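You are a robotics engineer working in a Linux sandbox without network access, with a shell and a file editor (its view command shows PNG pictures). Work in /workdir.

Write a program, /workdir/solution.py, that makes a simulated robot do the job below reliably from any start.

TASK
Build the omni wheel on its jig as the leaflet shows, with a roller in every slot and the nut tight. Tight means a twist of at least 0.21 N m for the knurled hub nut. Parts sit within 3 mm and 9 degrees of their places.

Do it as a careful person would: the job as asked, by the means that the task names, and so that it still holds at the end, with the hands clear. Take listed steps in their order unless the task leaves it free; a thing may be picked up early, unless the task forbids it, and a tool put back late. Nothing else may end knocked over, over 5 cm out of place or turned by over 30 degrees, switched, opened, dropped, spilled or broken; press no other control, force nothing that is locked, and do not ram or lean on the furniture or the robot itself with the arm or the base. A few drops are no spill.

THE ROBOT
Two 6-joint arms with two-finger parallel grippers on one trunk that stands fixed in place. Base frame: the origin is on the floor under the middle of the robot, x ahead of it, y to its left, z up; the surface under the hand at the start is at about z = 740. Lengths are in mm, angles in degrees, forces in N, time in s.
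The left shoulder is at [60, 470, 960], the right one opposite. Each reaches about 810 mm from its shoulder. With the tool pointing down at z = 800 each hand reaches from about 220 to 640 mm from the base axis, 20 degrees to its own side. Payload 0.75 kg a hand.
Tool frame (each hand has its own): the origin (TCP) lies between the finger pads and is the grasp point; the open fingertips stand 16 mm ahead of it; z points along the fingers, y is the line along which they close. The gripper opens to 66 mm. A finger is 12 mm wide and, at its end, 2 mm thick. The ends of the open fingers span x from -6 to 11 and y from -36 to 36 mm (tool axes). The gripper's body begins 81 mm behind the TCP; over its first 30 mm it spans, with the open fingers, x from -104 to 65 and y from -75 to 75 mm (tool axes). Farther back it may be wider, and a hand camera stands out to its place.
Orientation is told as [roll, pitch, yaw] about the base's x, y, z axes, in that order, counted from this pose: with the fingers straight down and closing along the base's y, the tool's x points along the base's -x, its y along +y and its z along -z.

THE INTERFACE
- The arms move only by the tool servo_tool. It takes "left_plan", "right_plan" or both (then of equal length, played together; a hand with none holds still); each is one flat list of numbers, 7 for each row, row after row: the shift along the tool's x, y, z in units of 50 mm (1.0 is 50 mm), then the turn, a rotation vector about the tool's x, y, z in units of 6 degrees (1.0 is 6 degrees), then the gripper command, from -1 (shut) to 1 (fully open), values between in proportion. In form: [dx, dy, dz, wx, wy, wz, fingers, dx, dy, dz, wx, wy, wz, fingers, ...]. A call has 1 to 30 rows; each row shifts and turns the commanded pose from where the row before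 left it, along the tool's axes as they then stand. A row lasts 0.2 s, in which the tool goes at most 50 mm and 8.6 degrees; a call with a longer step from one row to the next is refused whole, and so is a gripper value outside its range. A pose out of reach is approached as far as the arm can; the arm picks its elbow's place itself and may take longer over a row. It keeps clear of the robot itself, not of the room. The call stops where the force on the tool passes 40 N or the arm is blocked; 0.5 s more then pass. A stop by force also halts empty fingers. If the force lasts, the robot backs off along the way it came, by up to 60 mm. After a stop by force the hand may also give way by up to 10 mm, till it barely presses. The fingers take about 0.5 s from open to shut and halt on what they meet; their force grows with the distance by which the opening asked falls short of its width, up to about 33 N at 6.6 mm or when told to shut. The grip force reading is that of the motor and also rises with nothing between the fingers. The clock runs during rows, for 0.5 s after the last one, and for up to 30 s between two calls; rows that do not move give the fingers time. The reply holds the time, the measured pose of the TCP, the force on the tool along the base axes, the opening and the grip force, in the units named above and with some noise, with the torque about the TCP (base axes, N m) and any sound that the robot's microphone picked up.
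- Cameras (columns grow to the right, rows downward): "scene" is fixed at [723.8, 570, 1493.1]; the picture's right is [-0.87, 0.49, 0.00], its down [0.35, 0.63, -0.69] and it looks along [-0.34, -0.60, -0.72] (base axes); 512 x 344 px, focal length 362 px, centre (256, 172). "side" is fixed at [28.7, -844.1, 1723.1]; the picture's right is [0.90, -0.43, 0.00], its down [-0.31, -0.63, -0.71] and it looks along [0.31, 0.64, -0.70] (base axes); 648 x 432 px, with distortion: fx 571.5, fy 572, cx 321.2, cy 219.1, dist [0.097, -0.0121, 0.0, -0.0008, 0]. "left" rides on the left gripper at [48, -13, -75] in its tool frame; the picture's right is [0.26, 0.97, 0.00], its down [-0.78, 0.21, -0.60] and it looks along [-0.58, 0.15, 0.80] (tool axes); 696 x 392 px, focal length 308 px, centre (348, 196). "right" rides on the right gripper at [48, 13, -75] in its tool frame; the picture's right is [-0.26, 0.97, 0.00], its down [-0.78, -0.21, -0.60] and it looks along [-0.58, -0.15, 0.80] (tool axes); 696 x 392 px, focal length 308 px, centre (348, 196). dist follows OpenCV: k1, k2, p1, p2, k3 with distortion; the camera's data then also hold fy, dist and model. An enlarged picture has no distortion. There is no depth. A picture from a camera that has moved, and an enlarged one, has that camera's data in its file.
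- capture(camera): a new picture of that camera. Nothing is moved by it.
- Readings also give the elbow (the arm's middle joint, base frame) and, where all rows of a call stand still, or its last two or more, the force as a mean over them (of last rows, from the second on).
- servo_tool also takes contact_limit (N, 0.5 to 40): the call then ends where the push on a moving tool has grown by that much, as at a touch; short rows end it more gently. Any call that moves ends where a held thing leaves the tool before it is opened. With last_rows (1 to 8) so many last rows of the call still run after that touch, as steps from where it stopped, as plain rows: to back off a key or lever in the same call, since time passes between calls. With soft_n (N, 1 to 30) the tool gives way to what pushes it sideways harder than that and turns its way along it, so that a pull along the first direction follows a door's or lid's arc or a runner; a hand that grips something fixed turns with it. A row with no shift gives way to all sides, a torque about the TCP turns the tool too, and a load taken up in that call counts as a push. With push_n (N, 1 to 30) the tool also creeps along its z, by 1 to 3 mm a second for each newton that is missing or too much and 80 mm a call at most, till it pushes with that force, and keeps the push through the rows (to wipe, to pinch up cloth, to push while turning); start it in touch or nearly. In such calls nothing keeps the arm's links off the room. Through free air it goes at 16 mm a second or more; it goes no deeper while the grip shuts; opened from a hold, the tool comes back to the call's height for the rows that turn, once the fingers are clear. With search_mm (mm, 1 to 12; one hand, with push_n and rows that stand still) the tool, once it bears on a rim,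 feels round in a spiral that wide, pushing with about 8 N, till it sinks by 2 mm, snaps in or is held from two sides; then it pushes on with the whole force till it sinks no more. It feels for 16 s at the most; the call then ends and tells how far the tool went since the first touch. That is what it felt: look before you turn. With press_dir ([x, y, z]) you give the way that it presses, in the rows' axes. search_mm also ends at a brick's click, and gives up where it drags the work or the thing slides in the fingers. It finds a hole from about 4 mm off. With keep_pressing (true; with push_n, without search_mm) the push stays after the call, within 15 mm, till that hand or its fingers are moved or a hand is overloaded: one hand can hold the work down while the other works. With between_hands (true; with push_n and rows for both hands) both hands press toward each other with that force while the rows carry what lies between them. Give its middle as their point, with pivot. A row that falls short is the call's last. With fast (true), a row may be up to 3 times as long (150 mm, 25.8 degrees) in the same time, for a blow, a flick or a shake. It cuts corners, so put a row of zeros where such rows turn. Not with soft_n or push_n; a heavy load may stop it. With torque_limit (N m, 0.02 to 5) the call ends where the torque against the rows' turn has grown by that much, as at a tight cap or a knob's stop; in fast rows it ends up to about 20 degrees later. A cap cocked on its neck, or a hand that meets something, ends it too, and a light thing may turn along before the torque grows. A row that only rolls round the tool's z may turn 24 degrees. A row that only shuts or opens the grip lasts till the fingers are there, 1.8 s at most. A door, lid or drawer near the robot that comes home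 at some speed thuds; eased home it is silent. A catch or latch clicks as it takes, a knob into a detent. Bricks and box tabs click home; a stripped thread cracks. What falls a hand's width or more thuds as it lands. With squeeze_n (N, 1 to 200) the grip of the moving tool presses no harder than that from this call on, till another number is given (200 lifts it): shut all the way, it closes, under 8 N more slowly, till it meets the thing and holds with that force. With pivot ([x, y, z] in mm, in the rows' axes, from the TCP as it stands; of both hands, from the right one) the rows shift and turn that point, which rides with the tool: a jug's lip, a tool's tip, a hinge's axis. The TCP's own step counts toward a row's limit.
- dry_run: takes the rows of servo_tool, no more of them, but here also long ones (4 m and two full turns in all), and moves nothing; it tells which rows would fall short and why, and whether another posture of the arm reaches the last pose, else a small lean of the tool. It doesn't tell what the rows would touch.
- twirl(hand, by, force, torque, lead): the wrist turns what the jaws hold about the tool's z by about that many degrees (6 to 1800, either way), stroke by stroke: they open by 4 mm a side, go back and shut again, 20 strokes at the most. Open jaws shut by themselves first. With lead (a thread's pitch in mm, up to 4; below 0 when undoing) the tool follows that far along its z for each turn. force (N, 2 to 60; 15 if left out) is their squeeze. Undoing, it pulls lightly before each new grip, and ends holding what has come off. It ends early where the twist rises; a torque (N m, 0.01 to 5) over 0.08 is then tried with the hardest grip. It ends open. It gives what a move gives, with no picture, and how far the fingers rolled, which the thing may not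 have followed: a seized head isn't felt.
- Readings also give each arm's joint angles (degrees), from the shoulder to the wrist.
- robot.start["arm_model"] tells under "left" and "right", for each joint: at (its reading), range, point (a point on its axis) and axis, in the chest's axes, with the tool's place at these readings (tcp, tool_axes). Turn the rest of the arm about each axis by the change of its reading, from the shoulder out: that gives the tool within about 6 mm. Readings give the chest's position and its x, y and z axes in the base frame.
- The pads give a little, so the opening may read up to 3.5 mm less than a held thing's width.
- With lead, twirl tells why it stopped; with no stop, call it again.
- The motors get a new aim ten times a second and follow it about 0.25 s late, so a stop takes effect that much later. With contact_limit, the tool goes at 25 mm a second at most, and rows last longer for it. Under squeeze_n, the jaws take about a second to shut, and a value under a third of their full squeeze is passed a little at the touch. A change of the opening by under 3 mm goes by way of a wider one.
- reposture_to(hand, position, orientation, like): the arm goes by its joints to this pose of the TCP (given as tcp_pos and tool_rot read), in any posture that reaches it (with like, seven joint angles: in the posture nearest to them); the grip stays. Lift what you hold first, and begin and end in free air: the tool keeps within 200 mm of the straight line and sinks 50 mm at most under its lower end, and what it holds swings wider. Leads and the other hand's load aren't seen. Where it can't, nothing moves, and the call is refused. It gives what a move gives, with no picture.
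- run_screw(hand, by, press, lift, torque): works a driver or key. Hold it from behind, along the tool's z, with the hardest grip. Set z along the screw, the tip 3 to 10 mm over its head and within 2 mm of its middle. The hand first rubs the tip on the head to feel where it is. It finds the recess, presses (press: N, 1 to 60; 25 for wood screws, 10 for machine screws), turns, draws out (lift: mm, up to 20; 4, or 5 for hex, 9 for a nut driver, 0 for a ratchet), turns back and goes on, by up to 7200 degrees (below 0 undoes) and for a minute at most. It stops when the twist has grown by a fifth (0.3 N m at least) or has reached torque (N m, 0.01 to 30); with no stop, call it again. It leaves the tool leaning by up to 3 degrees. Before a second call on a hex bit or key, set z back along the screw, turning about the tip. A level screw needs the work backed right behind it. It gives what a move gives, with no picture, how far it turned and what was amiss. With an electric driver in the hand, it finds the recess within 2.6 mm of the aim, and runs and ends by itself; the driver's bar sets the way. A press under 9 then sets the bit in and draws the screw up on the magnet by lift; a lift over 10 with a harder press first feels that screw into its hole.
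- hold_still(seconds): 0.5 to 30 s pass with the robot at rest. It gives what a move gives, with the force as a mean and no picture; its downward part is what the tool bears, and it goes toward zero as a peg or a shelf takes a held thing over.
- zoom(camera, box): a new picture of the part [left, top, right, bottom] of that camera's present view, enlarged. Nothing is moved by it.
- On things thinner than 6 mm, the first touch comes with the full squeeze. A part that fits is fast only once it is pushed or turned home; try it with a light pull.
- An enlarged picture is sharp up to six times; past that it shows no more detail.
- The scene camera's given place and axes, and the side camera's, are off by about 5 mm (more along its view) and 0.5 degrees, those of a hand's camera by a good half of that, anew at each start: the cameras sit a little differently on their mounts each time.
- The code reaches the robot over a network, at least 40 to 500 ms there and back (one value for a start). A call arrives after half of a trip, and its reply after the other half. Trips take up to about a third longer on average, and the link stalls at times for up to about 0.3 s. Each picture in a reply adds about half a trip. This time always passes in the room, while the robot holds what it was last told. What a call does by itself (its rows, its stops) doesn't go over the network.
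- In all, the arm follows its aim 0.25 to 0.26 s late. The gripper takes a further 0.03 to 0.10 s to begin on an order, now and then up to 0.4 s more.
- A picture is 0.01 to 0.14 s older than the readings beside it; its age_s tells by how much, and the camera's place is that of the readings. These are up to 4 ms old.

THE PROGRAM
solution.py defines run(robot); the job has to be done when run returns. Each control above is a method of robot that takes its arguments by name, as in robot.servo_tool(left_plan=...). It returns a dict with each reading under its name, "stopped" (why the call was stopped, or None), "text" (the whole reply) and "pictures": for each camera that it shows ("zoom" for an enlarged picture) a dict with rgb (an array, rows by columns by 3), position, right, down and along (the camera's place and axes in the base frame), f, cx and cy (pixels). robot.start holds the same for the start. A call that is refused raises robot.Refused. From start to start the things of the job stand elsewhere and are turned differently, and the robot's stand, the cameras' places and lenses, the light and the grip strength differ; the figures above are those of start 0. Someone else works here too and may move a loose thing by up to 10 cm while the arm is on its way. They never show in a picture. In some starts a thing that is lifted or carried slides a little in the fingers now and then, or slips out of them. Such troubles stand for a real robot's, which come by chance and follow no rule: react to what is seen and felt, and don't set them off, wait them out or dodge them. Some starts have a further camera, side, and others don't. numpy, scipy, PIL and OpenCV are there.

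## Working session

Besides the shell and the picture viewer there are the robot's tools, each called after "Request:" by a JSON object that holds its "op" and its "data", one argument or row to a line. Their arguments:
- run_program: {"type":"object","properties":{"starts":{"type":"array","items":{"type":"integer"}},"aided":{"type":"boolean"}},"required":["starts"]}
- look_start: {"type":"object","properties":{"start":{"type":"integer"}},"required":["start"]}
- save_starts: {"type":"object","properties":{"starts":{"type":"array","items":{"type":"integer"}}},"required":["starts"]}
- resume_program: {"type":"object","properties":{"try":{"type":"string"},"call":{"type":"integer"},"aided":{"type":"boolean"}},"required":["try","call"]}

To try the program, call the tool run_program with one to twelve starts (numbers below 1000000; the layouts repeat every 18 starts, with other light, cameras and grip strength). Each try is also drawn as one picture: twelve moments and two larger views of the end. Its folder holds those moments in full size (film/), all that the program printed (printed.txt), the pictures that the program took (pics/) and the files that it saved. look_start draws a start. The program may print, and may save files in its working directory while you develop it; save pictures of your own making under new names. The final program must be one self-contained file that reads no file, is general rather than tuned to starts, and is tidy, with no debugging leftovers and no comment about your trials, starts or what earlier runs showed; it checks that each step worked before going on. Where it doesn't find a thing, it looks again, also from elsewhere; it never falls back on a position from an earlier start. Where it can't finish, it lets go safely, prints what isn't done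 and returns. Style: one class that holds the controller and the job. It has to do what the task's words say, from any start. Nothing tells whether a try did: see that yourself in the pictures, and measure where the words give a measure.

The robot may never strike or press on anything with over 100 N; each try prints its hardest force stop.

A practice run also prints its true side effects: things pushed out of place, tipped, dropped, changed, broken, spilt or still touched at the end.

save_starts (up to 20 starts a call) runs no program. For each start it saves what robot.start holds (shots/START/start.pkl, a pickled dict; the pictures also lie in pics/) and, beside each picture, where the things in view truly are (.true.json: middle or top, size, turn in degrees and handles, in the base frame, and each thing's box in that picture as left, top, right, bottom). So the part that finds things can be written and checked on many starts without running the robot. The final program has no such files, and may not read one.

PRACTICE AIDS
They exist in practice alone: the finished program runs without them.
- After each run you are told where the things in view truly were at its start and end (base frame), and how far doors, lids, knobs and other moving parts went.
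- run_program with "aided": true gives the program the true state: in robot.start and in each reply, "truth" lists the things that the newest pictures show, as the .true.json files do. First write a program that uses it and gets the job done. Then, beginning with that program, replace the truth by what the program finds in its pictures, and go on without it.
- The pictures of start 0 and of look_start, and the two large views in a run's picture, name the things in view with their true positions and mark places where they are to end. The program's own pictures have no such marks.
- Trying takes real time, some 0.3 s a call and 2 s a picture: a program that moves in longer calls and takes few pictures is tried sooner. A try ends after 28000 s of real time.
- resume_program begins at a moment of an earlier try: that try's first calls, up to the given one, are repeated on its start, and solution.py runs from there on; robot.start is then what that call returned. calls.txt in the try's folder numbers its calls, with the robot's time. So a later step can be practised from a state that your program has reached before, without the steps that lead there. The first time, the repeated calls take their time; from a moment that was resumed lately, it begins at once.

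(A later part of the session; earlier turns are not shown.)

```bash
cd /workdir; ls; wc -l src/*.py; cat dev.py; cat src/a_geometry.py src/b_models.py
```

```text
__pycache__
core.py
dbg.py
dev.py
e1.py
e2.py
ed.py
ikfit.py
ikfit2.py
jd.py
kin.py
mont.py
nutexp.py
old
parts.py
pics
rep.py
rp
runs
shapefit.py
shots
solution.py
src
start0
t1.py
t10.py
t11.py
t12.py
t13.py
t14.py
t15.py
t16.py
t17.py
t2.py
t3.py
t4.py
t5.py
t6.py
t7.py
t8.py
t9.py
track.py
v
vis.py
  131 src/a_geometry.py
  204 src/b_models.py
  122 src/c_pictures.py
  387 src/d_filter.py
   98 src/e_motion.py
  117 src/f_plan.py
  239 src/g_job.py
   71 src/g_nut.py
 1369 total
"""development helpers: build core.py, overlays"""
import glob,sys,os,pickle,time
def build():
    s=''.join(open(f).read() for f in sorted(glob.glob('/workdir/src/*.py')))
    open('/workdir/core.py','w').write(s);return s
if __name__=='__main__': build()
"""Builds the omni wheel on its jig: hub, slotted plate, rollers, spoked plate, collar and nut.

Models of the parts and of the fingers are fitted to the edges in the pictures. One filter holds
the errors of both arms and of the cameras together with the poses of all parts, so that every
picture also calibrates the arm that took it. While one hand works on the jig, the other watches.
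Lengths are in mm and angles in degrees.
"""
import itertools
from types import SimpleNamespace as Record

import cv2
import numpy as np
from numpy.linalg import inv, norm
from scipy.spatial.transform import Rotation

# ------------------------------------------------------------------------------------- geometry

DOWN = np.diag([-1.0, 1.0, -1.0, 1.0])


def shift(x=0.0, y=0.0, z=0.0):
    offset = np.stack(np.broadcast_arrays(x, y, z), -1)
    pose = np.zeros(offset.shape[:-1] + (4, 4)) + np.eye(4)
    pose[..., :3, 3] = offset
    return pose


def spin(axis, degrees):
    i, j = {'x': (1, 2), 'y': (2, 0), 'z': (0, 1)}[axis]
    angle = np.radians(degrees)
    pose = np.zeros(np.shape(angle) + (4, 4)) + np.eye(4)
    pose[..., i, i] = pose[..., j, j] = np.cos(angle)
    pose[..., j, i], pose[..., i, j] = np.sin(angle), -np.sin(angle)
    return pose


def motion(step):
    """The pose for a shift and a rotation vector."""
    pose = np.eye(4)
    pose[:3, :3], pose[:3, 3] = cv2.Rodrigues(np.radians(step[3:]))[0], step[:3]
    return pose


def step_of(pose):
    return np.r_[pose[:3, 3], np.degrees(Rotation.from_matrix(pose[:3, :3]).as_rotvec())]


def apply(pose, points):
    return np.asarray(points, float) @ pose[:3, :3].T + pose[:3, 3]


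def cross(a, b):
    return a[..., [1, 2, 0]] * b[..., [2, 0, 1]] - a[..., [2, 0, 1]] * b[..., [1, 2, 0]]


def bearing(vector):
    return np.degrees(np.arctan2(vector[..., 1], vector[..., 0]))


def tilt(pose):
    return np.degrees(np.arccos(np.clip(pose[2, 2], -1, 1)))


def wrap(angle, period=360.0):
    return (angle + period / 2) % period - period / 2


def leaning(heading, lean):
    """The tool with its fingers pointing down and, by lean, toward heading."""
    return spin('z', heading) @ spin('y', -np.asarray(lean)) @ DOWN


def combinations(*axes):
    return [grid.ravel() for grid in np.meshgrid(*axes, indexing='ij')]


def slide(start, end, count):
    """Poses on the straight way from start to end, without start."""
    step = step_of(inv(start) @ end)
    return np.array([start @ motion(step * (k + 1) / count) for k in range(count)])


# ------------------------------------------------------------------------------------- the arms

HANDS = ('right', 'left')
OTHER = {'right': 'left', 'left': 'right'}
SHOULDER = {'right': np.array([60.0, -470.0, 0.0]), 'left': np.array([60.0, 470.0, 0.0])}
JOINT_AXES = 'zyyzyz'
LINKS = [shift(), shift(), shift(60, 0, 300), shift(z=300), shift(), shift()]
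HAND_LENGTH = 199.5
FULLY_OPEN = 66.0


def joint_frames(shoulder, joints):
    """The frames of the six joints and, last, that of the tool."""
    frames, pose = [], shift(*shoulder)
    for link, axis, angle in zip(LINKS, JOINT_AXES, np.moveaxis(joints, -1, 0)):
        pose = pose @ link @ spin(axis, angle)
        frames.append(pose)
    return frames + [pose @ shift(z=HAND_LENGTH)]


def joints_for(shoulder, tool):
    """Joint angles with the elbow up; NaN where the pose is out of reach."""
    wrist = tool[..., :3, 3] - HAND_LENGTH * tool[..., :3, 2] - shoulder
    out, up = norm(wrist[..., :2], axis=-1), wrist[..., 2]
    upper, kink = np.hypot(60, 300), np.arctan2(60, 300)
    cosine = (out ** 2 + up ** 2 - upper ** 2 - 300 ** 2) / (600 * upper)
    bend = np.arccos(np.where(np.abs(cosine) < 1, cosine, np.nan))
    lift = np.arctan2(out, up) - np.arctan2(300 * np.sin(bend), upper + 300 * np.cos(bend)) - kink
    arm = [bearing(wrist), np.degrees(lift), np.degrees(bend + kink)]
    rest = spin('y', -arm[1] - arm[2]) @ spin('z', -arm[0]) @ tool
    return np.stack(arm + [bearing(rest[..., :2, 2]),
                           np.degrees(np.arccos(np.clip(rest[..., 2, 2], -1, 1))),
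                           bearing(rest[..., 2, :2] * [-1, 1])], -1)


def joint_room(joints):
    """How far a posture is from the joints' ends and from a straight wrist; over 0 is usable."""
    _, lift, bend, twist, nod, roll = np.moveaxis(joints, -1, 0)
    room = np.min([69.3 - lift, (bend - 20) / 2, (150 - bend) / 2, (nod - 10) / 2, (120 - nod) / 2,
                   (135 - np.abs(twist)) / 6, (168 - np.abs(roll)) / 4], 0)
    return np.nan_to_num(room, nan=-99.0)


def friction_lag(joints, way):
    """By how much the aim of each motor has to lead a joint that moves the given way."""
    load = np.sin(np.radians(joints[1] + 11)) + 0.7 * np.sin(np.radians(joints[1] + joints[2]))
    sag = np.array([0, 0.1 - 1.05 * load, -0.43, 0, -0.17, 0])
    return sag + way * np.array([0.26, 0.55 * load, 0.3, 0.1, 0.1, 0.22])


# ------------------------------------------------------------------------------------- the models

def ring(radius, z, count=32):
    angle = np.arange(count) * 2 * np.pi / count
    return np.c_[radius * np.cos(angle), radius * np.sin(angle), np.full(count, float(z))]


def hexagon(across_flats, z):
    return ring(across_flats / np.sqrt(3), z, 6)


def rectangle(x0, x1, y0, y1, z):
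    return np.array([[x0, y0, z], [x1, y0, z], [x1, y1, z], [x0, y1, z]], float)


def loft(rings, hollow=False):
    """Corners and triangles of a skin over counter-clockwise rings that run up its outside."""
    n, m = len(rings[0]), len(rings)
    faces = []
    for k in range(m if hollow else m - 1):
        low, high = k * n, (k + 1) % m * n
        for i in range(n):
            j = (i + 1) % n
            faces += [(low + i, low + j, high + j), (low + i, high + j, high + i)]
    if not hollow:
        top = (m - 1) * n
        for i in range(1, n - 1):
            faces += [(0, i + 1, i), (top, top + i, top + i + 1)]
    return np.concatenate(rings), np.array(faces)


def lathe(profile, count=32, hollow=False):
    return loft([ring(radius, z, count) for radius, z in profile], hollow)


def prism(profile, hollow=False):
    return loft([hexagon(across_flats, z) for across_flats, z in profile], hollow)


def block(x0, x1, y0, y1, z0, z1):
    return loft([rectangle(x0, x1, y0, y1, z) for z in (z0, z1)])


def placed(pose, solid):
    return apply(pose, solid[0]), solid[1]


def mesh(solids, spacing=3.0):
    """Joins solids, and lists their edges and points spread over their surface."""
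    starts = np.cumsum([0] + [len(corners) for corners, _ in solids])
    corners = np.concatenate([corners for corners, _ in solids])
    faces = np.concatenate([faces + start for (_, faces), start in zip(solids, starts)])
    a, b, c = corners[faces].transpose(1, 0, 2)
    normals = cross(b - a, c - a)
    areas = norm(normals, axis=1) + 1e-12
    normals /= areas[:, None]
    edges = np.sort(np.c_[faces.ravel(), np.roll(faces, -1, 1).ravel()], 1)
    order = np.lexsort(edges.T)
    edges, sides = edges[order][::2], (order // 3).reshape(-1, 2)
    flatness = (normals[sides[:, 0]] * normals[sides[:, 1]]).sum(1)
    bent = flatness < 0.99995
    rng = np.random.default_rng(0)
    chosen = rng.choice(len(faces), int(areas.sum() / 2 / spacing ** 2), p=areas / areas.sum())
    skin = (corners[faces[chosen]] * rng.dirichlet([1, 1, 1], len(chosen))[..., None]).sum(1)
    cloud = np.concatenate([corners, skin])
    cloud = cloud[np.unique(np.round(cloud / spacing * 2), axis=0, return_index=True)[1]]
    middle = (corners.min(0) + corners.max(0)) / 2
    return Record(corners=corners, faces=faces, normals=normals, levels=(normals * a).sum(1),
                  edges=edges[bent], sides=sides[bent], sharp=flatness[bent] < 0.91, skin=skin,
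                  cloud=cloud, middle=middle, radius=norm(corners - middle, axis=1).max())


def teeth(solid):
    return [placed(spin('z', 15 + 30 * k), solid) for k in range(12)]


def slotted_tooth():
    """A tooth whose two posts form the notch for the rollers' pins."""
    sections = [(37, 4.95, 0), (46.5, 4.95, 0), (46.51, 16, 1), (48.4, 16, 1), (49.8, 13.9, 0),
                (49.81, 9.85, 0), (55.79, 9.85, 0), (55.8, 13.9, 0), (57.2, 16, 1), (59, 16, 1)]
    rings = []
    for r, top, chamfered in sections:
        half = 5.43 + 0.268 * (r - 50)
        narrow, shoulder = (half - 1.13, 13.9) if chamfered else (half - 0.01, top - 0.01)
        rings.append(np.array([[r, -half, 0], [r, half, 0], [r, half, shoulder], [r, narrow, top],
                               [r, -narrow, top], [r, -half, shoulder]]))
    return loft(rings)


def spoked_tooth():
    return loft([np.array([[r, -half, 0], [r, half, 0], [r, half, 7.4], [r, -half, 7.4]])
                 for r, half in ((39.8, 2.57), (59, 7.64))])


def roller():
    tyre = lathe([(8.3, -6.8), (9.3, -6), (10, -2), (10, 2), (9.3, 6), (8.3, 6.8)], 24)
    bush, pin = lathe([(4.5, -7), (4.5, 7)], 16), lathe([(2, -11), (2, 11)], 16)
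    return [placed(spin('y', 90), solid) for solid in (tyre, bush, pin)]


def finger_pair(width, sections):
    """Both fingers, from sections of z and of the corners' x and y."""
    rings = [np.array([[x0, y0 + width / 2, z], [x1, y0 + width / 2, z],
                       [x2, y1 + width / 2, z], [x3, y1 + width / 2, z]])
             for z, x0, x1, x2, x3, y0, y1 in sections]
    return [loft(rings), loft([(corners * [1, -1, 1])[[1, 0, 3, 2]] for corners in rings])]


FINGER_END = 16.0
FINGER = [(-72, -23, 23, 23, -23, 4.5, 27), (-45, -30, 30, 30, -30, 4.3, 28),
          (-22, -14.3, 20.5, 15.7, -18, 3.2, 17.7), (FINGER_END, -2.45, 8.5, 7.8, -2.45, 0.05, 1.45)]
PAD = np.array([[x, y, FINGER_END] for y in (-10, 10) for x in (-2.45, 8.5)])
HAND_BODY = [block(-23, 28, -75, 75, -97, -72), block(-40, 12, -22, 22, -130, -97),
             block(38, 66, -27, 27, -94, -71), block(-10, 55, -27, 27, -125, -85),
             block(-120, -40, -22, 22, -133, -90), block(-38, 38, -38, 38, -230, -130)]


def hand_solids(width):
    """The gripper as convex solids; the last two are the fingers' ends."""
    return HAND_BODY + [s for k in range(3) for s in finger_pair(width, FINGER[k:k + 2])]


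def pad_model(width):
    """The ends of the fingers, with only the edges of their pads for an outline."""
    model = mesh(finger_pair(width, FINGER[2:]), spacing=20)
    ends = model.corners[model.edges]
    kept = (model.edges % 4 < 2).all(1) & (ends[..., 2].max(1) > 0)
    model.edges, model.sides, model.sharp = model.edges[kept], model.sides[kept], model.sharp[kept]
    return model


def hull_planes(solid):
    """Rows of normal and level for the planes that bound a convex solid."""
    a, b, c = solid[0][solid[1]].transpose(1, 0, 2)
    normals = cross(b - a, c - a)
    normals = np.unique(np.round(normals / norm(normals, axis=1)[:, None], 3) + 0.0, axis=0)
    return np.c_[normals, (solid[0] @ normals.T).max(0)]


BOARD = 7.7

# period: the turn after which a part looks the same. radius, height and colour: how it shows on the
# table, colour as ranges of log red/green, log blue/green and log brightness against the table's.
# share: how much of its outline has to be found. width: what the fingers close on.
KINDS = {
    'jig': Record(
        solids=[block(-75, 75, -75, 75, 0, BOARD),
                prism([(68, BOARD), (68, 17.3), (30.9, 17.3), (28.7, 15.5), (28.7, BOARD)], hollow=True)],
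        period=180, radius=36, height=15, colour=[(0.25, 9), (-9, -0.05), (-0.9, 9)], share=0.6),
    'slotted plate': Record(
        solids=[lathe([(40, 0), (40, 4)], 48), *teeth(slotted_tooth()),
                prism([(29.2, 4), (29.2, 16), (16.75, 16), (16.75, 4)], hollow=True)],
        period=60, radius=52, height=8, colour=[(-9, -0.2), (0.6, 9), (-9, 9)], share=0.25, width=29.2),
    'spoked plate': Record(
        solids=[lathe([(40, 3.3), (40, 7.4)], 48), *teeth(spoked_tooth()),
                lathe([(16, 7.4), (16, 19.5), (9.9, 19.5), (9.9, 7.4)], hollow=True)],
        period=30, radius=48, height=8, colour=[(-9, 0.02), (0.12, 0.7), (-0.3, 9)], share=0.45, width=32),
    'hub': Record(
        solids=[prism([(28, 0), (28, 9.4)]), prism([(16, 9.4), (16, 40.7), (10.3, 45.5)]),
                lathe([(3.9, 45.5), (3.9, 65.8), (3, 66.5)], 20)],
        period=60, radius=15, height=9, colour=[(-9, 0.06), (0.06, 0.7), (-1.2, 9)], share=0.53, width=16),
    'collar': Record(
        solids=[lathe([(15, 0), (15, 7.5), (14.5, 8), (5, 8), (4.5, 7.5), (4.5, 0)], hollow=True)],
        period=0, radius=15, height=6, colour=[(0.5, 9), (-0.3, 9), (-9, 9)], share=0.5, width=30),
    'nut': Record(
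        solids=[lathe([(15, 4), (15, 14), (4.4, 14), (4.4, 4)], hollow=True)],
        period=0, radius=15, height=12, colour=[(-0.1, 0.45), (-9, -0.3), (-9, 9)], share=0.4, width=30),
    'roller': Record(
        solids=roller(),
        period=180, radius=10, height=16, colour=[(-9, 0.3), (-9, 0.7), (-9, -0.9)], share=0.45, width=20),
}
BARE_TABLE = [(-0.2, 0.3), (-0.35, 0.16), (-1.0, 9)]
ROLLERS = [f'roller {k + 1}' for k in range(12)]
NAMES = {kind: ROLLERS if kind == 'roller' else [kind] for kind in KINDS}
PARTS = sum(NAMES.values(), [])


def turns_of(kind):
    """The turns that leave a part as it was."""
    if kind == 'roller':
        flip, roll = combinations([0, 180], np.arange(-44, 45, 4))
        return spin('z', flip) @ spin('x', roll)
    return spin('z', np.arange(0, 360, KINDS[kind].period or 10))


def grasps_of(kind, drop):
    """The tool's poses against a held part; one that is to drop into its seat is held less deep."""
    if kind == 'roller':
        lean, side = combinations(np.arange(-40, 45, 4), [-1, 0, 1]) if drop else (np.arange(-32, 41, 8), None)
        across = 3 + 2.5 * (side if drop else np.clip(lean / 30, -1, 1))
        overhang = np.maximum(*np.subtract.outer(PAD[:2, 0], across) * np.sin(np.radians(lean)))
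        depth = (4 - overhang) / np.cos(np.radians(lean)) - drop / 8
        return (leaning(0, lean) @ shift(-across, 0, depth - FINGER_END))[depth > 1.5]
    across, height = {'hub': (3, 22), 'slotted plate': (3, 9.5), 'spoked plate': (6.5, 11),
                      'collar': (7.5, 2.3), 'nut': (5.5, 4.5)}[kind]
    leans = [42, 46] if kind == 'nut' else np.arange(24, 57, 4)
    return shift(z=height) @ leaning(0, leans) @ shift(-across, 0, -FINGER_END)


def backed_off(tool, distance):
    """The tool drawn back between its pads, as steeply upward as they allow."""
    way = np.array([0, 0, 1]) - tool[2, 1] * tool[:3, 1]
    return shift(*distance * way / norm(way)) @ tool
```

```bash
cd /workdir; cat src/c_pictures.py src/d_filter.py
```

```text
# ------------------------------------------------------------------------------------- pictures

def camera_pose(shot):
    u, _, v = np.linalg.svd(np.array([shot['right'], shot['down'], shot['along']], float).T)
    pose = shift(*shot['position'])
    pose[:3, :3] = u @ v
    return pose


def picture_from(shot, camera):
    rgb = np.asarray(shot['rgb'])
    tones = cv2.GaussianBlur(np.sqrt(rgb.astype(np.float32) + 4) * 16, (0, 0), 0.7)
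    colours = 2 * np.log(tones) @ np.float32([[1, 0, 1 / 3], [-1, -1, 1 / 3], [0, 1, 1 / 3]])
    return Record(camera=camera, rgb=rgb, tones=tones, colours=colours, grain=None, f=shot['f'],
                  size=np.array(rgb.shape[1::-1]), centre=np.array([shot['cx'], shot['cy']]) - 0.5)


def project(picture, points):
    return points[..., :2] / np.maximum(points[..., 2:], 1.0) * picture.f + picture.centre


def in_frame(picture, pixels, margin=3):
    return ((pixels > margin) & (pixels < picture.size - 1 - margin)).all(-1)


def lookup(image, pixels):
    pixels = pixels.astype(np.float32)
    return cv2.remap(image, pixels[..., 0], pixels[..., 1], cv2.INTER_LINEAR,
                     borderMode=cv2.BORDER_REPLICATE)


def hidden(points, scene):
    """Which points lie behind a mesh of the scene; all is in the camera's frame."""
    behind = np.zeros(len(points), bool)
    ranges = norm(points, axis=1)
    probes = (points * (1 - 0.25 / ranges)[:, None]).astype(np.float32)
    for model, pose in scene:
        near = norm(cross(points, apply(pose, model.middle)), axis=1) < model.radius * ranges
        near = np.flatnonzero(near & ~behind)
        if not len(near):
            continue
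        facing = model.normals @ inv(pose)[:3, 3] - model.levels > 1e-3
        a, b, c = apply(pose, model.corners)[model.faces[facing]].transpose(1, 0, 2)
        volume = (a * cross(b, c)).sum(1)
        solid = np.abs(volume) > 1e-6
        u, v, w = [probes[near] @ (cross(p, q)[solid].T / volume[solid]).astype(np.float32)
                   for p, q in ((b, c), (c, a), (a, b))]
        behind[near] = ((np.minimum(np.minimum(u, v), w) > 0) & (u + v + w > 1)).any(1)
    return behind


def outline(picture, model, pose, scene, count=500):
    """Points on the model's visible edges, and the edges' normals in the picture."""
    facing = (model.normals @ inv(pose)[:3, 3] - model.levels > 0)[model.sides]
    ends = model.corners[model.edges[(facing[:, 0] != facing[:, 1]) | (facing[:, 0] & model.sharp)]]
    ends = ends[(apply(pose, ends)[..., 2] > 20).all(1)]
    along = np.diff(project(picture, apply(pose, ends)), axis=1)[:, 0]
    lengths = norm(along, axis=1)
    marks = np.r_[0, np.cumsum(lengths)]
    stride = max(4.0, marks[-1] / (3 * count))
    at = np.arange(stride / 2, marks[-1], stride)
    edge = np.searchsorted(marks, at) - 1
    share = ((at - marks[edge]) / lengths[edge])[:, None]
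    points = ends[edge, 0] * (1 - share) + ends[edge, 1] * share
    seen = in_frame(picture, project(picture, apply(pose, points)))
    seen[seen] = ~hidden(apply(pose, points[seen]), scene)
    return points[seen], (along[edge] / lengths[edge, None])[seen][:, ::-1] * [-1, 1]


def edge_peaks(picture, pixels, normals, reach):
    """Offsets and strengths of the four strongest edges that cross each normal."""
    steps = np.arange(-reach - 1, reach + 1.01, 0.5)
    lines = pixels[:, None] + steps[:, None] * normals[:, None]
    tangents = normals[:, None, ::-1] * [-1, 1]
    left, middle, right = [lookup(picture.tones, lines + k * tangents) for k in (-1.5, 0, 1.5)]
    tones = (left + middle + right) / 3
    slope = norm(tones[:, 2:] - tones[:, :-2], axis=2)
    before, here, after = slope[:, :-2], slope[:, 1:-1], slope[:, 2:]
    aslant = norm(right - left, axis=2)[:, 2:-2] > 1.6 * here
    strengths = np.where((here >= before) & (here > after) & (here > 2.5) & ~aslant, here, 0)
    offsets = steps[2:-2] + 0.25 * (before - after) / np.minimum(before - 2 * here + after, -1e-6)
    best = np.argsort(-strengths, 1)[:, :4]
    return np.take_along_axis(offsets, best, 1), np.take_along_axis(strengths, best, 1)


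def best_shift(picture, pixels, normals, spread):
    """The shift that lays an outline best on edges of its direction, given the shift's spread."""
    if picture.grain is None:
        tones = cv2.GaussianBlur(picture.tones, (0, 0), 1.5)
        dx, dy = cv2.Sobel(tones, cv2.CV_32F, 1, 0) / 8, cv2.Sobel(tones, cv2.CV_32F, 0, 1) / 8
        xx, yy, xy = (dx * dx).sum(2), (dy * dy).sum(2), (dx * dy).sum(2)
        picture.grain = [cv2.GaussianBlur(part / (xx + yy + 16), (0, 0), 1.5)
                         for part in (xx - yy, 2 * xy)]
    reach = int(min(3.5 * np.sqrt(np.diag(spread).max()), 200)) + 1
    side = 2 * reach + 1
    cosines, sines = [np.pad(part, reach) for part in picture.grain]
    score = np.zeros((side, side), np.float32)
    for (u, v), (nx, ny) in zip(np.round(pixels).astype(int), normals.astype(np.float32)):
        score += (nx * nx - ny * ny) * cosines[v:v + side, u:u + side]
        score += 2 * nx * ny * sines[v:v + side, u:u + side]
    shifts = np.stack(np.meshgrid(*[np.arange(-reach, reach + 1)] * 2), -1).reshape(-1, 2)
    score = score.ravel() / len(pixels) * (1 - 0.025 * ((shifts @ inv(spread)) * shifts).sum(1)).clip(0)
    return shifts[score.argmax()], score.max()


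def likeness(colours, ranges):
    """How well colours lie within the ranges, from 0 to 1."""
    low, high = np.transpose(ranges)
    inside = np.minimum(colours - low, high - colours) / [0.08, 0.08, 0.3]
    return np.clip(inside.min(-1) + 0.5, 0, 1).astype(np.float32)


def blobs(image, background, radius):
    """Rows and columns of the round patches of image that lie on background, the clearest first."""
    offsets = np.arange(-int(1.9 * radius), int(1.9 * radius) + 1)
    distance = np.hypot(*np.meshgrid(offsets, offsets)) / radius
    inner, outer = distance < 0.9, (distance > 1.4) & (distance < 1.9)
    score = cv2.filter2D(image, -1, inner / inner.sum()) * cv2.filter2D(background, -1, outer / outer.sum()) ** 2
    peaks = np.argwhere((score > 0.2) & (score == cv2.dilate(score, (distance < 1.5).astype(np.uint8))))
    return peaks[np.argsort(-score[tuple(peaks.T)])]


# ------------------------------------------------------------------------------------- the robot

TABLE_HEIGHT = 740.0
ROLLER_HEIGHT = 16.0
GRID = 2.0
TABLE_GRID = np.stack(np.meshgrid(np.arange(220, 760, GRID), np.arange(-520, 520, GRID), [0]), -1)[:, :, 0]
ARM_SPREAD = np.array([1.2, 1.5, 1.5, 2.5, 2.0, 2.5])
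HAND_SPREAD = np.array([0.7, 0.7, 0.7, 0.22, 0.22, 0.22])
RELUCTANCE = np.array([0.04, 0.12, 0.15, 0.16, 0.12, 0.24])
KEENNESS = np.array([0.025, 0.03, 0.05, 0.08, 0.06, 0.12])
JOINT_STRIDE = np.array([3.0, 3.0, 4.0, 7.0, 7.0, 8.0])
FINGERTIP = (3, 0, 12)
SIDE = {'right': 1, 'left': -1}
SURVEY = [(290, 150, 1030, 10, 5), (400, 260, 1000, 15, 5), (470, 130, 1000, 15, 18)]
SEARCH = [(440, 110, 930, 50, 10), (520, 300, 950, 35, 5), (330, 400, 960, -10, 0), (270, 220, 950, 30, -15)]
HOVER, NEARLY, LIFT = 40.0, 14.0, 25.0
GAPS_TO_TAKE, GAP_TO_LET_GO = (7.0, 4.0), 3.0
DROPS = (0.0, 2.0, 4.0, 6.0)
SQUEEZE = 15.0
NUT_START, NUT_HOME, NUT_PARTING, PITCH = 61.5, 54.3, 40.0, 1.25
PLAY = {'jig': np.zeros(6), 'hub': [0.1, 0.1, 0.05, 0.2, 0.2, 0.4], 'slotted plate': [0.15, 0.15, 0.15, 0.4, 0.4, 1],
        'spoked plate': [0.15, 0.15, 0.15, 0.4, 0.4, 1]}
RACK_PATCH = np.array([[x, y, 9.0] for x in range(-33, 34, 3) for y in range(-33, 34, 3) if np.hypot(x, y) < 35])


def seat_for(kind, parent, pose, gates, within, hand=None):
    """gates are the heights above the seat at which the part has to pass a rim within so much."""
    return Record(label=kind, kind=kind, parent=parent, pose=pose, gates=gates, within=within, hand=hand)


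def slot_at(azimuth, hand):
    slot = seat_for('roller', 'slotted plate', None, [11], 0.9, hand)
    slot.label, slot.azimuth = f'roller at {azimuth} degrees', azimuth
    return slot


SEATS = [
    seat_for('hub', 'jig', shift(z=9), [8.3], 0.6),
    seat_for('slotted plate', 'hub', shift(z=10), [56.5, 35], 1.0),
    slot_at(0, None),
    *[slot_at(azimuth, 'right') for azimuth in (-30, -60, -90)],
    *[slot_at(azimuth, 'left') for azimuth in (30, 60, 90, 120, 150)],
    *[slot_at(azimuth, 'right') for azimuth in (240, 210)],
    slot_at(180, None),
    seat_for('spoked plate', 'slotted plate', shift(z=16.3), [40.2, 6], 1.0),
    seat_for('collar', 'hub', shift(z=46.2), [20.3], 0.6),
    seat_for('nut', 'hub', shift(z=NUT_START), [5], 0.6),
]


class WheelBuilder:
    """The controller of both arms, the estimate of the scene, and the job."""

    Setback = type('Setback', (Exception,), {'__doc__': 'A step did not work and may be tried anew.'})

    def __init__(self, robot):
        self.robot = robot
        self.models = {kind: mesh(about.solids) for kind, about in KINDS.items()}
        self.frames, self.state, self.cov = {}, np.zeros(0), np.zeros((0, 0))
        self.things, self.arms, self.lenses, self.table_colour = {}, {}, {}, {}
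        self.racks, self.homes, self.seated, self.tight = {}, {}, {}, False
        start = robot.start
        for hand in HANDS:
            shoulder = np.round(start['chest position']) + SHOULDER[hand]
            tool = self.read_tool(start, hand)
            self.arms[hand] = Record(
                shoulder=shoulder, joints=joints_for(shoulder, tool), aim=tool, way=np.zeros(6),
                trim=np.zeros((3, 6)), wish=np.zeros(6), grip=1.0, width=start[hand + '_width'],
                mount=inv(tool) @ camera_pose(start['pictures'][hand]))
            shot = picture_from(start['pictures'][hand], hand)
            self.lenses[hand] = Record(f=shot.f, size=shot.size, centre=shot.centre)
            self.attach(hand + ' arm', None, shift(), ARM_SPREAD)
            self.attach(hand, hand + ' arm', shift(), HAND_SPREAD)
            self.attach(hand + ' camera', hand, self.arms[hand].mount, [3, 3, 4.5, 0.35, 0.35, 0.35])
        self.attach('table', None, shift(500, 0, TABLE_HEIGHT), [0, 0, 4, 0.2, 0.2, 0], rest=shift(x=-500))
        for name in PARTS:
            self.attach(name, 'table', shift(), np.zeros(6))
        self.update_poses()

    def log(self, *words, pictures=(), names=()):
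        pass

    # --------------------------------------------------------------------------------- the filter

    def attach(self, name, parent, pivot, spread, rest=shift()):
        """Starts a frame's estimate anew: parent, then pivot, then an unknown motion, then rest."""
        if name in self.frames:
            at = self.frames[name].at
        else:
            at = slice(len(self.state), len(self.state) + 6)
            self.state, self.cov = np.pad(self.state, (0, 6)), np.pad(self.cov, (0, 6))
        self.frames[name] = Record(parent=parent, pivot=pivot, rest=rest, at=at)
        self.state[at] = self.cov[at, :] = self.cov[:, at] = 0
        self.cov[at, at] = np.diag(np.maximum(spread, 0.02) ** 2)

    def loosen(self, name, spread):
        """Allows for a thing having moved by about so much."""
        at = self.frames[name].at
        self.cov[at, at] += np.diag(np.square(spread))

    def update_poses(self):
        """Each frame's pose, and how it shifts and turns about the origin with the state."""
        self.pose, self.lever = {None: shift()}, {None: np.zeros((6, len(self.state)))}

        def visit(name):
            if name in self.pose:
                return
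            frame = self.frames[name]
            visit(frame.parent)
            lever = self.lever[frame.parent].copy()
            if name.endswith(' arm'):
                arm = self.arms[name.split()[0]]
                *joints, pose = joint_frames(arm.shoulder, arm.joints + self.state[frame.at])
                axes = np.radians([f[:3, 'xyz'.index(axis)] for f, axis in zip(joints, JOINT_AXES)])
                lever[:, frame.at] = np.c_[cross(np.array(joints)[:, :3, 3], axes), axes].T
            else:
                pivot = self.pose[frame.parent] @ frame.pivot
                moved = pivot @ motion(self.state[frame.at])
                axes = np.radians(pivot[:3, :3].T)
                lever[:3, frame.at] = np.hstack([pivot[:3, :3], cross(moved[:3, 3], axes).T])
                lever[3:, frame.at][:, 3:] = axes.T
                pose = moved @ frame.rest
            self.pose[name], self.lever[name] = pose, lever

        for name in self.frames:
            if name in self.things or name not in PARTS:
                visit(name)

    def relative_lever(self, name, other):
        """How name moves against other with the state: the shift of its origin, and its turn."""
        lever = self.lever[name] - self.lever[other]
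        lever[:3] += cross(lever[3:].T, self.pose[name][:3, 3]).T
        return lever

    def doubt(self, name, other):
        """The largest standard deviation of name's place against other."""
        lever = self.relative_lever(name, other)[:3]
        return np.sqrt(np.linalg.eigvalsh(lever @ self.cov @ lever.T).max())

    def snapshot(self):
        return [part.copy() for part in (self.state, self.cov, self.frames, self.things)]

    def restore(self, snapshot):
        self.state, self.cov, self.frames, self.things = [part.copy() for part in snapshot]
        self.update_poses()

    def set_joints(self, hand, tool):
        """Takes a new reading; the part of the hand's error that is local fades as the arm moves."""
        arm, at = self.arms[hand], self.frames[hand].at
        joints = joints_for(arm.shoulder, tool)
        turned = np.abs(joints - arm.joints).max()
        keep = np.exp(-turned / 50 - 0.04 * min(turned / 0.5, 1))
        arm.joints = joints
        self.state[at] *= keep
        self.cov[at, :] *= keep
        self.cov[:, at] *= keep
        self.cov[at, at] += np.diag(HAND_SPREAD ** 2) * (1 - keep ** 2)

    # --------------------------------------------------------------------------------- looking

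    def look(self, camera, point=None, radius=0.0):
        """A picture enlarged on a ball about point, or of the whole view."""
        lens = self.lenses[camera]
        low, size = np.zeros(2), lens.size.astype(float)
        if point is not None:
            local = apply(inv(self.pose[camera + ' camera']), point)
            size = size * np.clip(2 * radius * lens.f / max(local[2], 30) / size[1], 1 / 5.5, 1)
            low = np.clip(project(lens, local) - size / 2, 0, lens.size - size)
        box = [int(round(value)) for value in (*low, *(low + size))]
        shot = self.robot.zoom(camera=camera, box=box)['pictures']['zoom']
        self.set_joints(camera, camera_pose(shot) @ inv(self.arms[camera].mount))
        self.update_poses()
        return picture_from(shot, camera)

    def model_of(self, name):
        if name in HANDS:
            return pad_model(self.arms[name].width)
        return self.models[self.things[name]]

    def scene_for(self, picture, names=()):
        """All that may hide something, in the camera's frame; hands that aren't fitted hide more."""
        view = inv(self.pose[picture.camera + ' camera'])
        scene = [(self.model_of(name), view @ self.pose[name]) for name in self.things]
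        for hand, arm in self.arms.items():
            solids = hand_solids(arm.width)[len(HAND_BODY) * (hand == picture.camera):]
            scene.append((mesh(solids, spacing=50), view @ self.pose[hand]))
        return scene

    def trace(self, pictures, names, count=500):
        """The outlines that the named things should show in the pictures."""
        traces = []
        for picture in pictures:
            scene, view = self.scene_for(picture), inv(self.pose[picture.camera + ' camera'])
            for name in names:
                points, normals = outline(picture, self.model_of(name), view @ self.pose[name], scene, count)
                if len(points) >= 8:
                    traces.append(Record(picture=picture, name=name, points=points, normals=normals))
        return traces

    def pixels_of(self, trace, normals):
        """Where the points show, and how far they go along normals as their thing moves."""
        camera, pose = self.pose[trace.picture.camera + ' camera'], self.pose[trace.name]
        world = apply(pose, trace.points)
        local = apply(inv(camera), world)
        slope = np.c_[normals, -(normals * local[:, :2]).sum(1) / local[:, 2]]
        slope = slope * (trace.picture.f / local[:, 2:]) @ camera[:3, :3].T
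        return project(trace.picture, local), np.c_[slope, cross(world - pose[:3, 3], slope)]

    def absorb(self, prior, findings):
        """One step of the filter; findings are (trace, slopes, misses, weights)."""
        state, information = prior
        pull, information = information @ (state - self.state), information.copy()
        for trace, slopes, misses, weights in findings:
            camera = trace.picture.camera + ' camera'
            sight = self.pose[trace.name][:3, 3] - self.pose[camera][:3, 3]
            size = 25 if trace.name in HANDS else self.model_of(trace.name).radius
            slack = np.hypot(0.1, 0.4 * norm(sight) / trace.picture.f)
            floor = np.diag([slack ** 2] * 3 + [(1.2 * slack / size) ** 2] * 3)
            floor[:3, :3] += np.outer(sight, sight) * (slack / size) ** 2
            normal = slopes.T @ (slopes * weights[:, None])
            damping = inv(np.eye(6) + normal @ floor)
            lever = self.relative_lever(trace.name, camera)
            information += lever.T @ damping @ normal @ lever
            pull += lever.T @ damping @ slopes.T @ (weights * misses)
        cov = inv(information)
        self.cov = (cov + cov.T) / 2
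        self.state = self.state + self.cov @ pull
        self.update_poses()

    def fit(self, pictures, names, near=50.0, rough=0.0):
        """Fits the named things to the pictures' edges; gives the share of each outline found.

        The things are sought within about near, and their edges from rough away, both in mm.
        """
        self.update_poses()
        prior, goals = (self.state.copy(), inv(self.cov)), []
        for name in names:
            for picture in pictures:
                goals += self.seek(picture, name, near)
                for _ in range(2 * bool(goals)):
                    self.absorb(prior, [self.goal_finding(*goal) for goal in goals])
        shares = {}
        rounds = [(4, rough * 0.72 ** k) for k in range(4 * (rough > 0))] + [(4 * 0.72 ** k, 0) for k in range(6)]
        for k, (pixel_spread, true_spread) in enumerate(rounds):
            if k % 2 == 0:
                traces = self.trace(pictures, names, 150 if true_spread else 400)
            findings, hits = [], {name: [] for name in names}
            for trace in traces:
                pixels, slopes = self.pixels_of(trace, trace.normals)
                spread = max(pixel_spread, true_spread * norm(slopes[0, :3]))
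                offsets, strengths = edge_peaks(trace.picture, pixels, trace.normals, int(3 * spread + 2))
                odds = np.minimum(strengths, 25) * np.exp(-0.5 * (offsets / (1.5 * spread)) ** 2)
                best = np.arange(len(odds)), odds.argmax(1)
                misses = offsets[best]
                weights = odds[best] / (odds.sum(1) + 3) / (spread ** 2 + misses ** 2) / 4
                findings.append((trace, slopes, misses, weights))
                hits[trace.name] += list((np.abs(misses) < 1.2) & (strengths[best] > 0))
            self.absorb(prior, findings)
            shares = {name: np.sum(hit) / max(len(hit), 30) for name, hit in hits.items()}
        return shares

    def seek(self, picture, name, near):
        """Where in the picture a thing is, if that is too uncertain for a direct fit."""
        goals = []
        for trace in self.trace([picture], [name], count=120):
            count = len(trace.points)
            slopes = [self.pixels_of(trace, np.tile(axis, (count, 1)))[1].mean(0) for axis in np.eye(2)]
            lever = np.array(slopes) @ self.relative_lever(name, picture.camera + ' camera')
            limit = np.array(slopes)[:, :3] @ np.array(slopes)[:, :3].T * near ** 2
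            spread = inv(inv(lever @ self.cov @ lever.T + np.eye(2)) + inv(limit))
            if np.diag(spread).max() > 3 ** 2:
                pixels = self.pixels_of(trace, trace.normals)[0]
                goals.append((trace, pixels + best_shift(picture, pixels, trace.normals, spread)[0]))
        return goals

    def goal_finding(self, trace, goal):
        count = len(goal)
        across, down = [self.pixels_of(trace, np.tile(axis, (count, 1))) for axis in np.eye(2)]
        return trace, np.r_[across[1], down[1]], (goal - across[0]).T.ravel(), np.full(2 * count, 0.25 / count)

    # --------------------------------------------------------------------------------- finding

    def on_table(self, name):
        return inv(self.pose['table']) @ self.pose[name]

    def is_loose(self, name):
        return name != 'jig' and self.frames[name].parent == 'table'

    def is_astray(self, name):
        """Whether a part lies on the wheel but not in its place."""
        return self.frames[name].parent in PARTS + ['jig'] and name not in self.seated.values()

    def forget(self, name):
        del self.things[name]
        self.update_poses()

    def table_view(self, picture, height):
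        """The picture's colours as seen from above, and where it has any."""
        view = inv(self.pose[picture.camera + ' camera']) @ self.pose['table']
        pixels = project(picture, apply(view, TABLE_GRID + [0, 0, height]))
        return lookup(picture.colours, pixels), in_frame(picture, pixels)

    def learn_table_colour(self, picture):
        colours, seen = self.table_view(picture, 0)
        colours = colours[seen & (np.abs(TABLE_GRID - [500, 0, 0]) < [200, 400, 1]).all(-1)]
        self.table_colour[picture.camera] = np.median(colours[colours[:, 2] > np.percentile(colours[:, 2], 80) - 0.6], 0)

    def spots(self, picture, kind):
        """Places that have a kind's colour, with bare table round them and no known thing on them."""
        about = KINDS[kind]
        colours, seen = self.table_view(picture, about.height)
        colours = colours - self.table_colour[picture.camera]
        peaks = blobs(likeness(colours, about.colour) * seen, likeness(colours, BARE_TABLE) * seen, about.radius / GRID)
        spots = TABLE_GRID[tuple(peaks.T)] + [0, 0, about.height]
        view = inv(self.pose[picture.camera + ' camera']) @ self.pose['table']
        return [spot for spot in spots[~hidden(apply(view, spots), self.scene_for(picture))]
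                if all(norm((self.on_table(name)[:3, 3] - spot)[:2]) > KINDS[known].radius + about.radius
                       for name, known in self.things.items() if self.is_loose(name))]

    def shows(self, picture, name):
        """How much of a thing should be in view, and how much of that has its colour."""
        model, pose = self.model_of(name), inv(self.pose[picture.camera + ' camera']) @ self.pose[name]
        points = apply(pose, model.skin[:400])
        points = points[~hidden(points, [(model, pose)])]
        seen = in_frame(picture, project(picture, points))
        if seen.any():
            seen[seen] = ~hidden(points[seen], self.scene_for(picture))
        if not seen.any():
            return 0.0, 0.0
        colours = lookup(picture.colours, project(picture, points[None, seen])) - self.table_colour[picture.camera]
        return seen.mean(), likeness(colours, KINDS[self.things[name]].colour).mean()

    def best_fit(self, pictures, name, parent, poses, spread, others=(), **options):
        """Fits a thing from each of the poses in turn, keeps the best fit and gives its share."""
        before, fits = self.snapshot(), []
        for pose in poses:
            self.restore(before)
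            self.attach(name, parent, pose, spread)
            fits.append((self.fit(pictures, [*others, name], **options)[name], self.snapshot()))
        share, best = max(fits, key=lambda fit: fit[0])
        self.restore(best)
        return share

    def recognise(self, picture, name, kind, spot):
        """Adds a thing to the known ones if its model fits the picture at that spot."""
        before, period = self.snapshot(), KINDS[kind].period
        self.things[name] = kind
        yaws = np.arange(0, max(period, 1), 45 if kind == 'roller' else 15)
        height, rise = (ROLLER_HEIGHT - 1, 3) if kind == 'roller' else (0, 0)
        poses = shift(*spot[:2], height) @ spin('z', yaws)
        share = self.best_fit([picture], name, 'table', poses, [200, 200, rise, 0, 0, period / len(yaws)], near=4)
        seen, coloured = self.shows(picture, name)
        self.log('recognise', name, spot[:2], share, seen, coloured)
        if share > KINDS[kind].share and (seen > 0.7 and coloured > 0.4 or kind == 'jig' and seen > 0.5):
            return True
        self.restore(before)
        return False

    def review(self, picture):
        """Brings the estimate in line with a wide picture: what has gone is dropped, what is new is added."""
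        self.learn_table_colour(picture)
        seen = {name: self.shows(picture, name)[0] for name in self.things}
        names = sorted((name for name in seen if seen[name] > 0.3), key=lambda name: -self.model_of(name).radius)
        fingers = [picture.camera]
        before = self.snapshot()
        shares = self.fit([picture], fingers + names)
        doubtful = [name for name in names if shares[name] < 0.6 * KINDS[self.things[name]].share]
        if doubtful:
            gone = [name for name in doubtful if self.is_loose(name) and self.has_gone(picture, name)]
            self.restore(before)
            for name in gone:
                del self.things[name]
            self.fit([picture], fingers + [name for name in names if name not in doubtful])
        for kind in KINDS:
            for spot in self.spots(picture, kind)[:2 + len(NAMES[kind])] if self.missing(kind) else ():
                if self.missing(kind):
                    self.recognise(picture, self.missing(kind)[0], kind, spot)
        return shares

    def has_gone(self, picture, name):
        seen, coloured = self.shows(picture, name)
        return seen > 0.7 and coloured < 0.3

    def missing(self, kind):
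        return [name for name in NAMES[kind] if name not in self.things]
```

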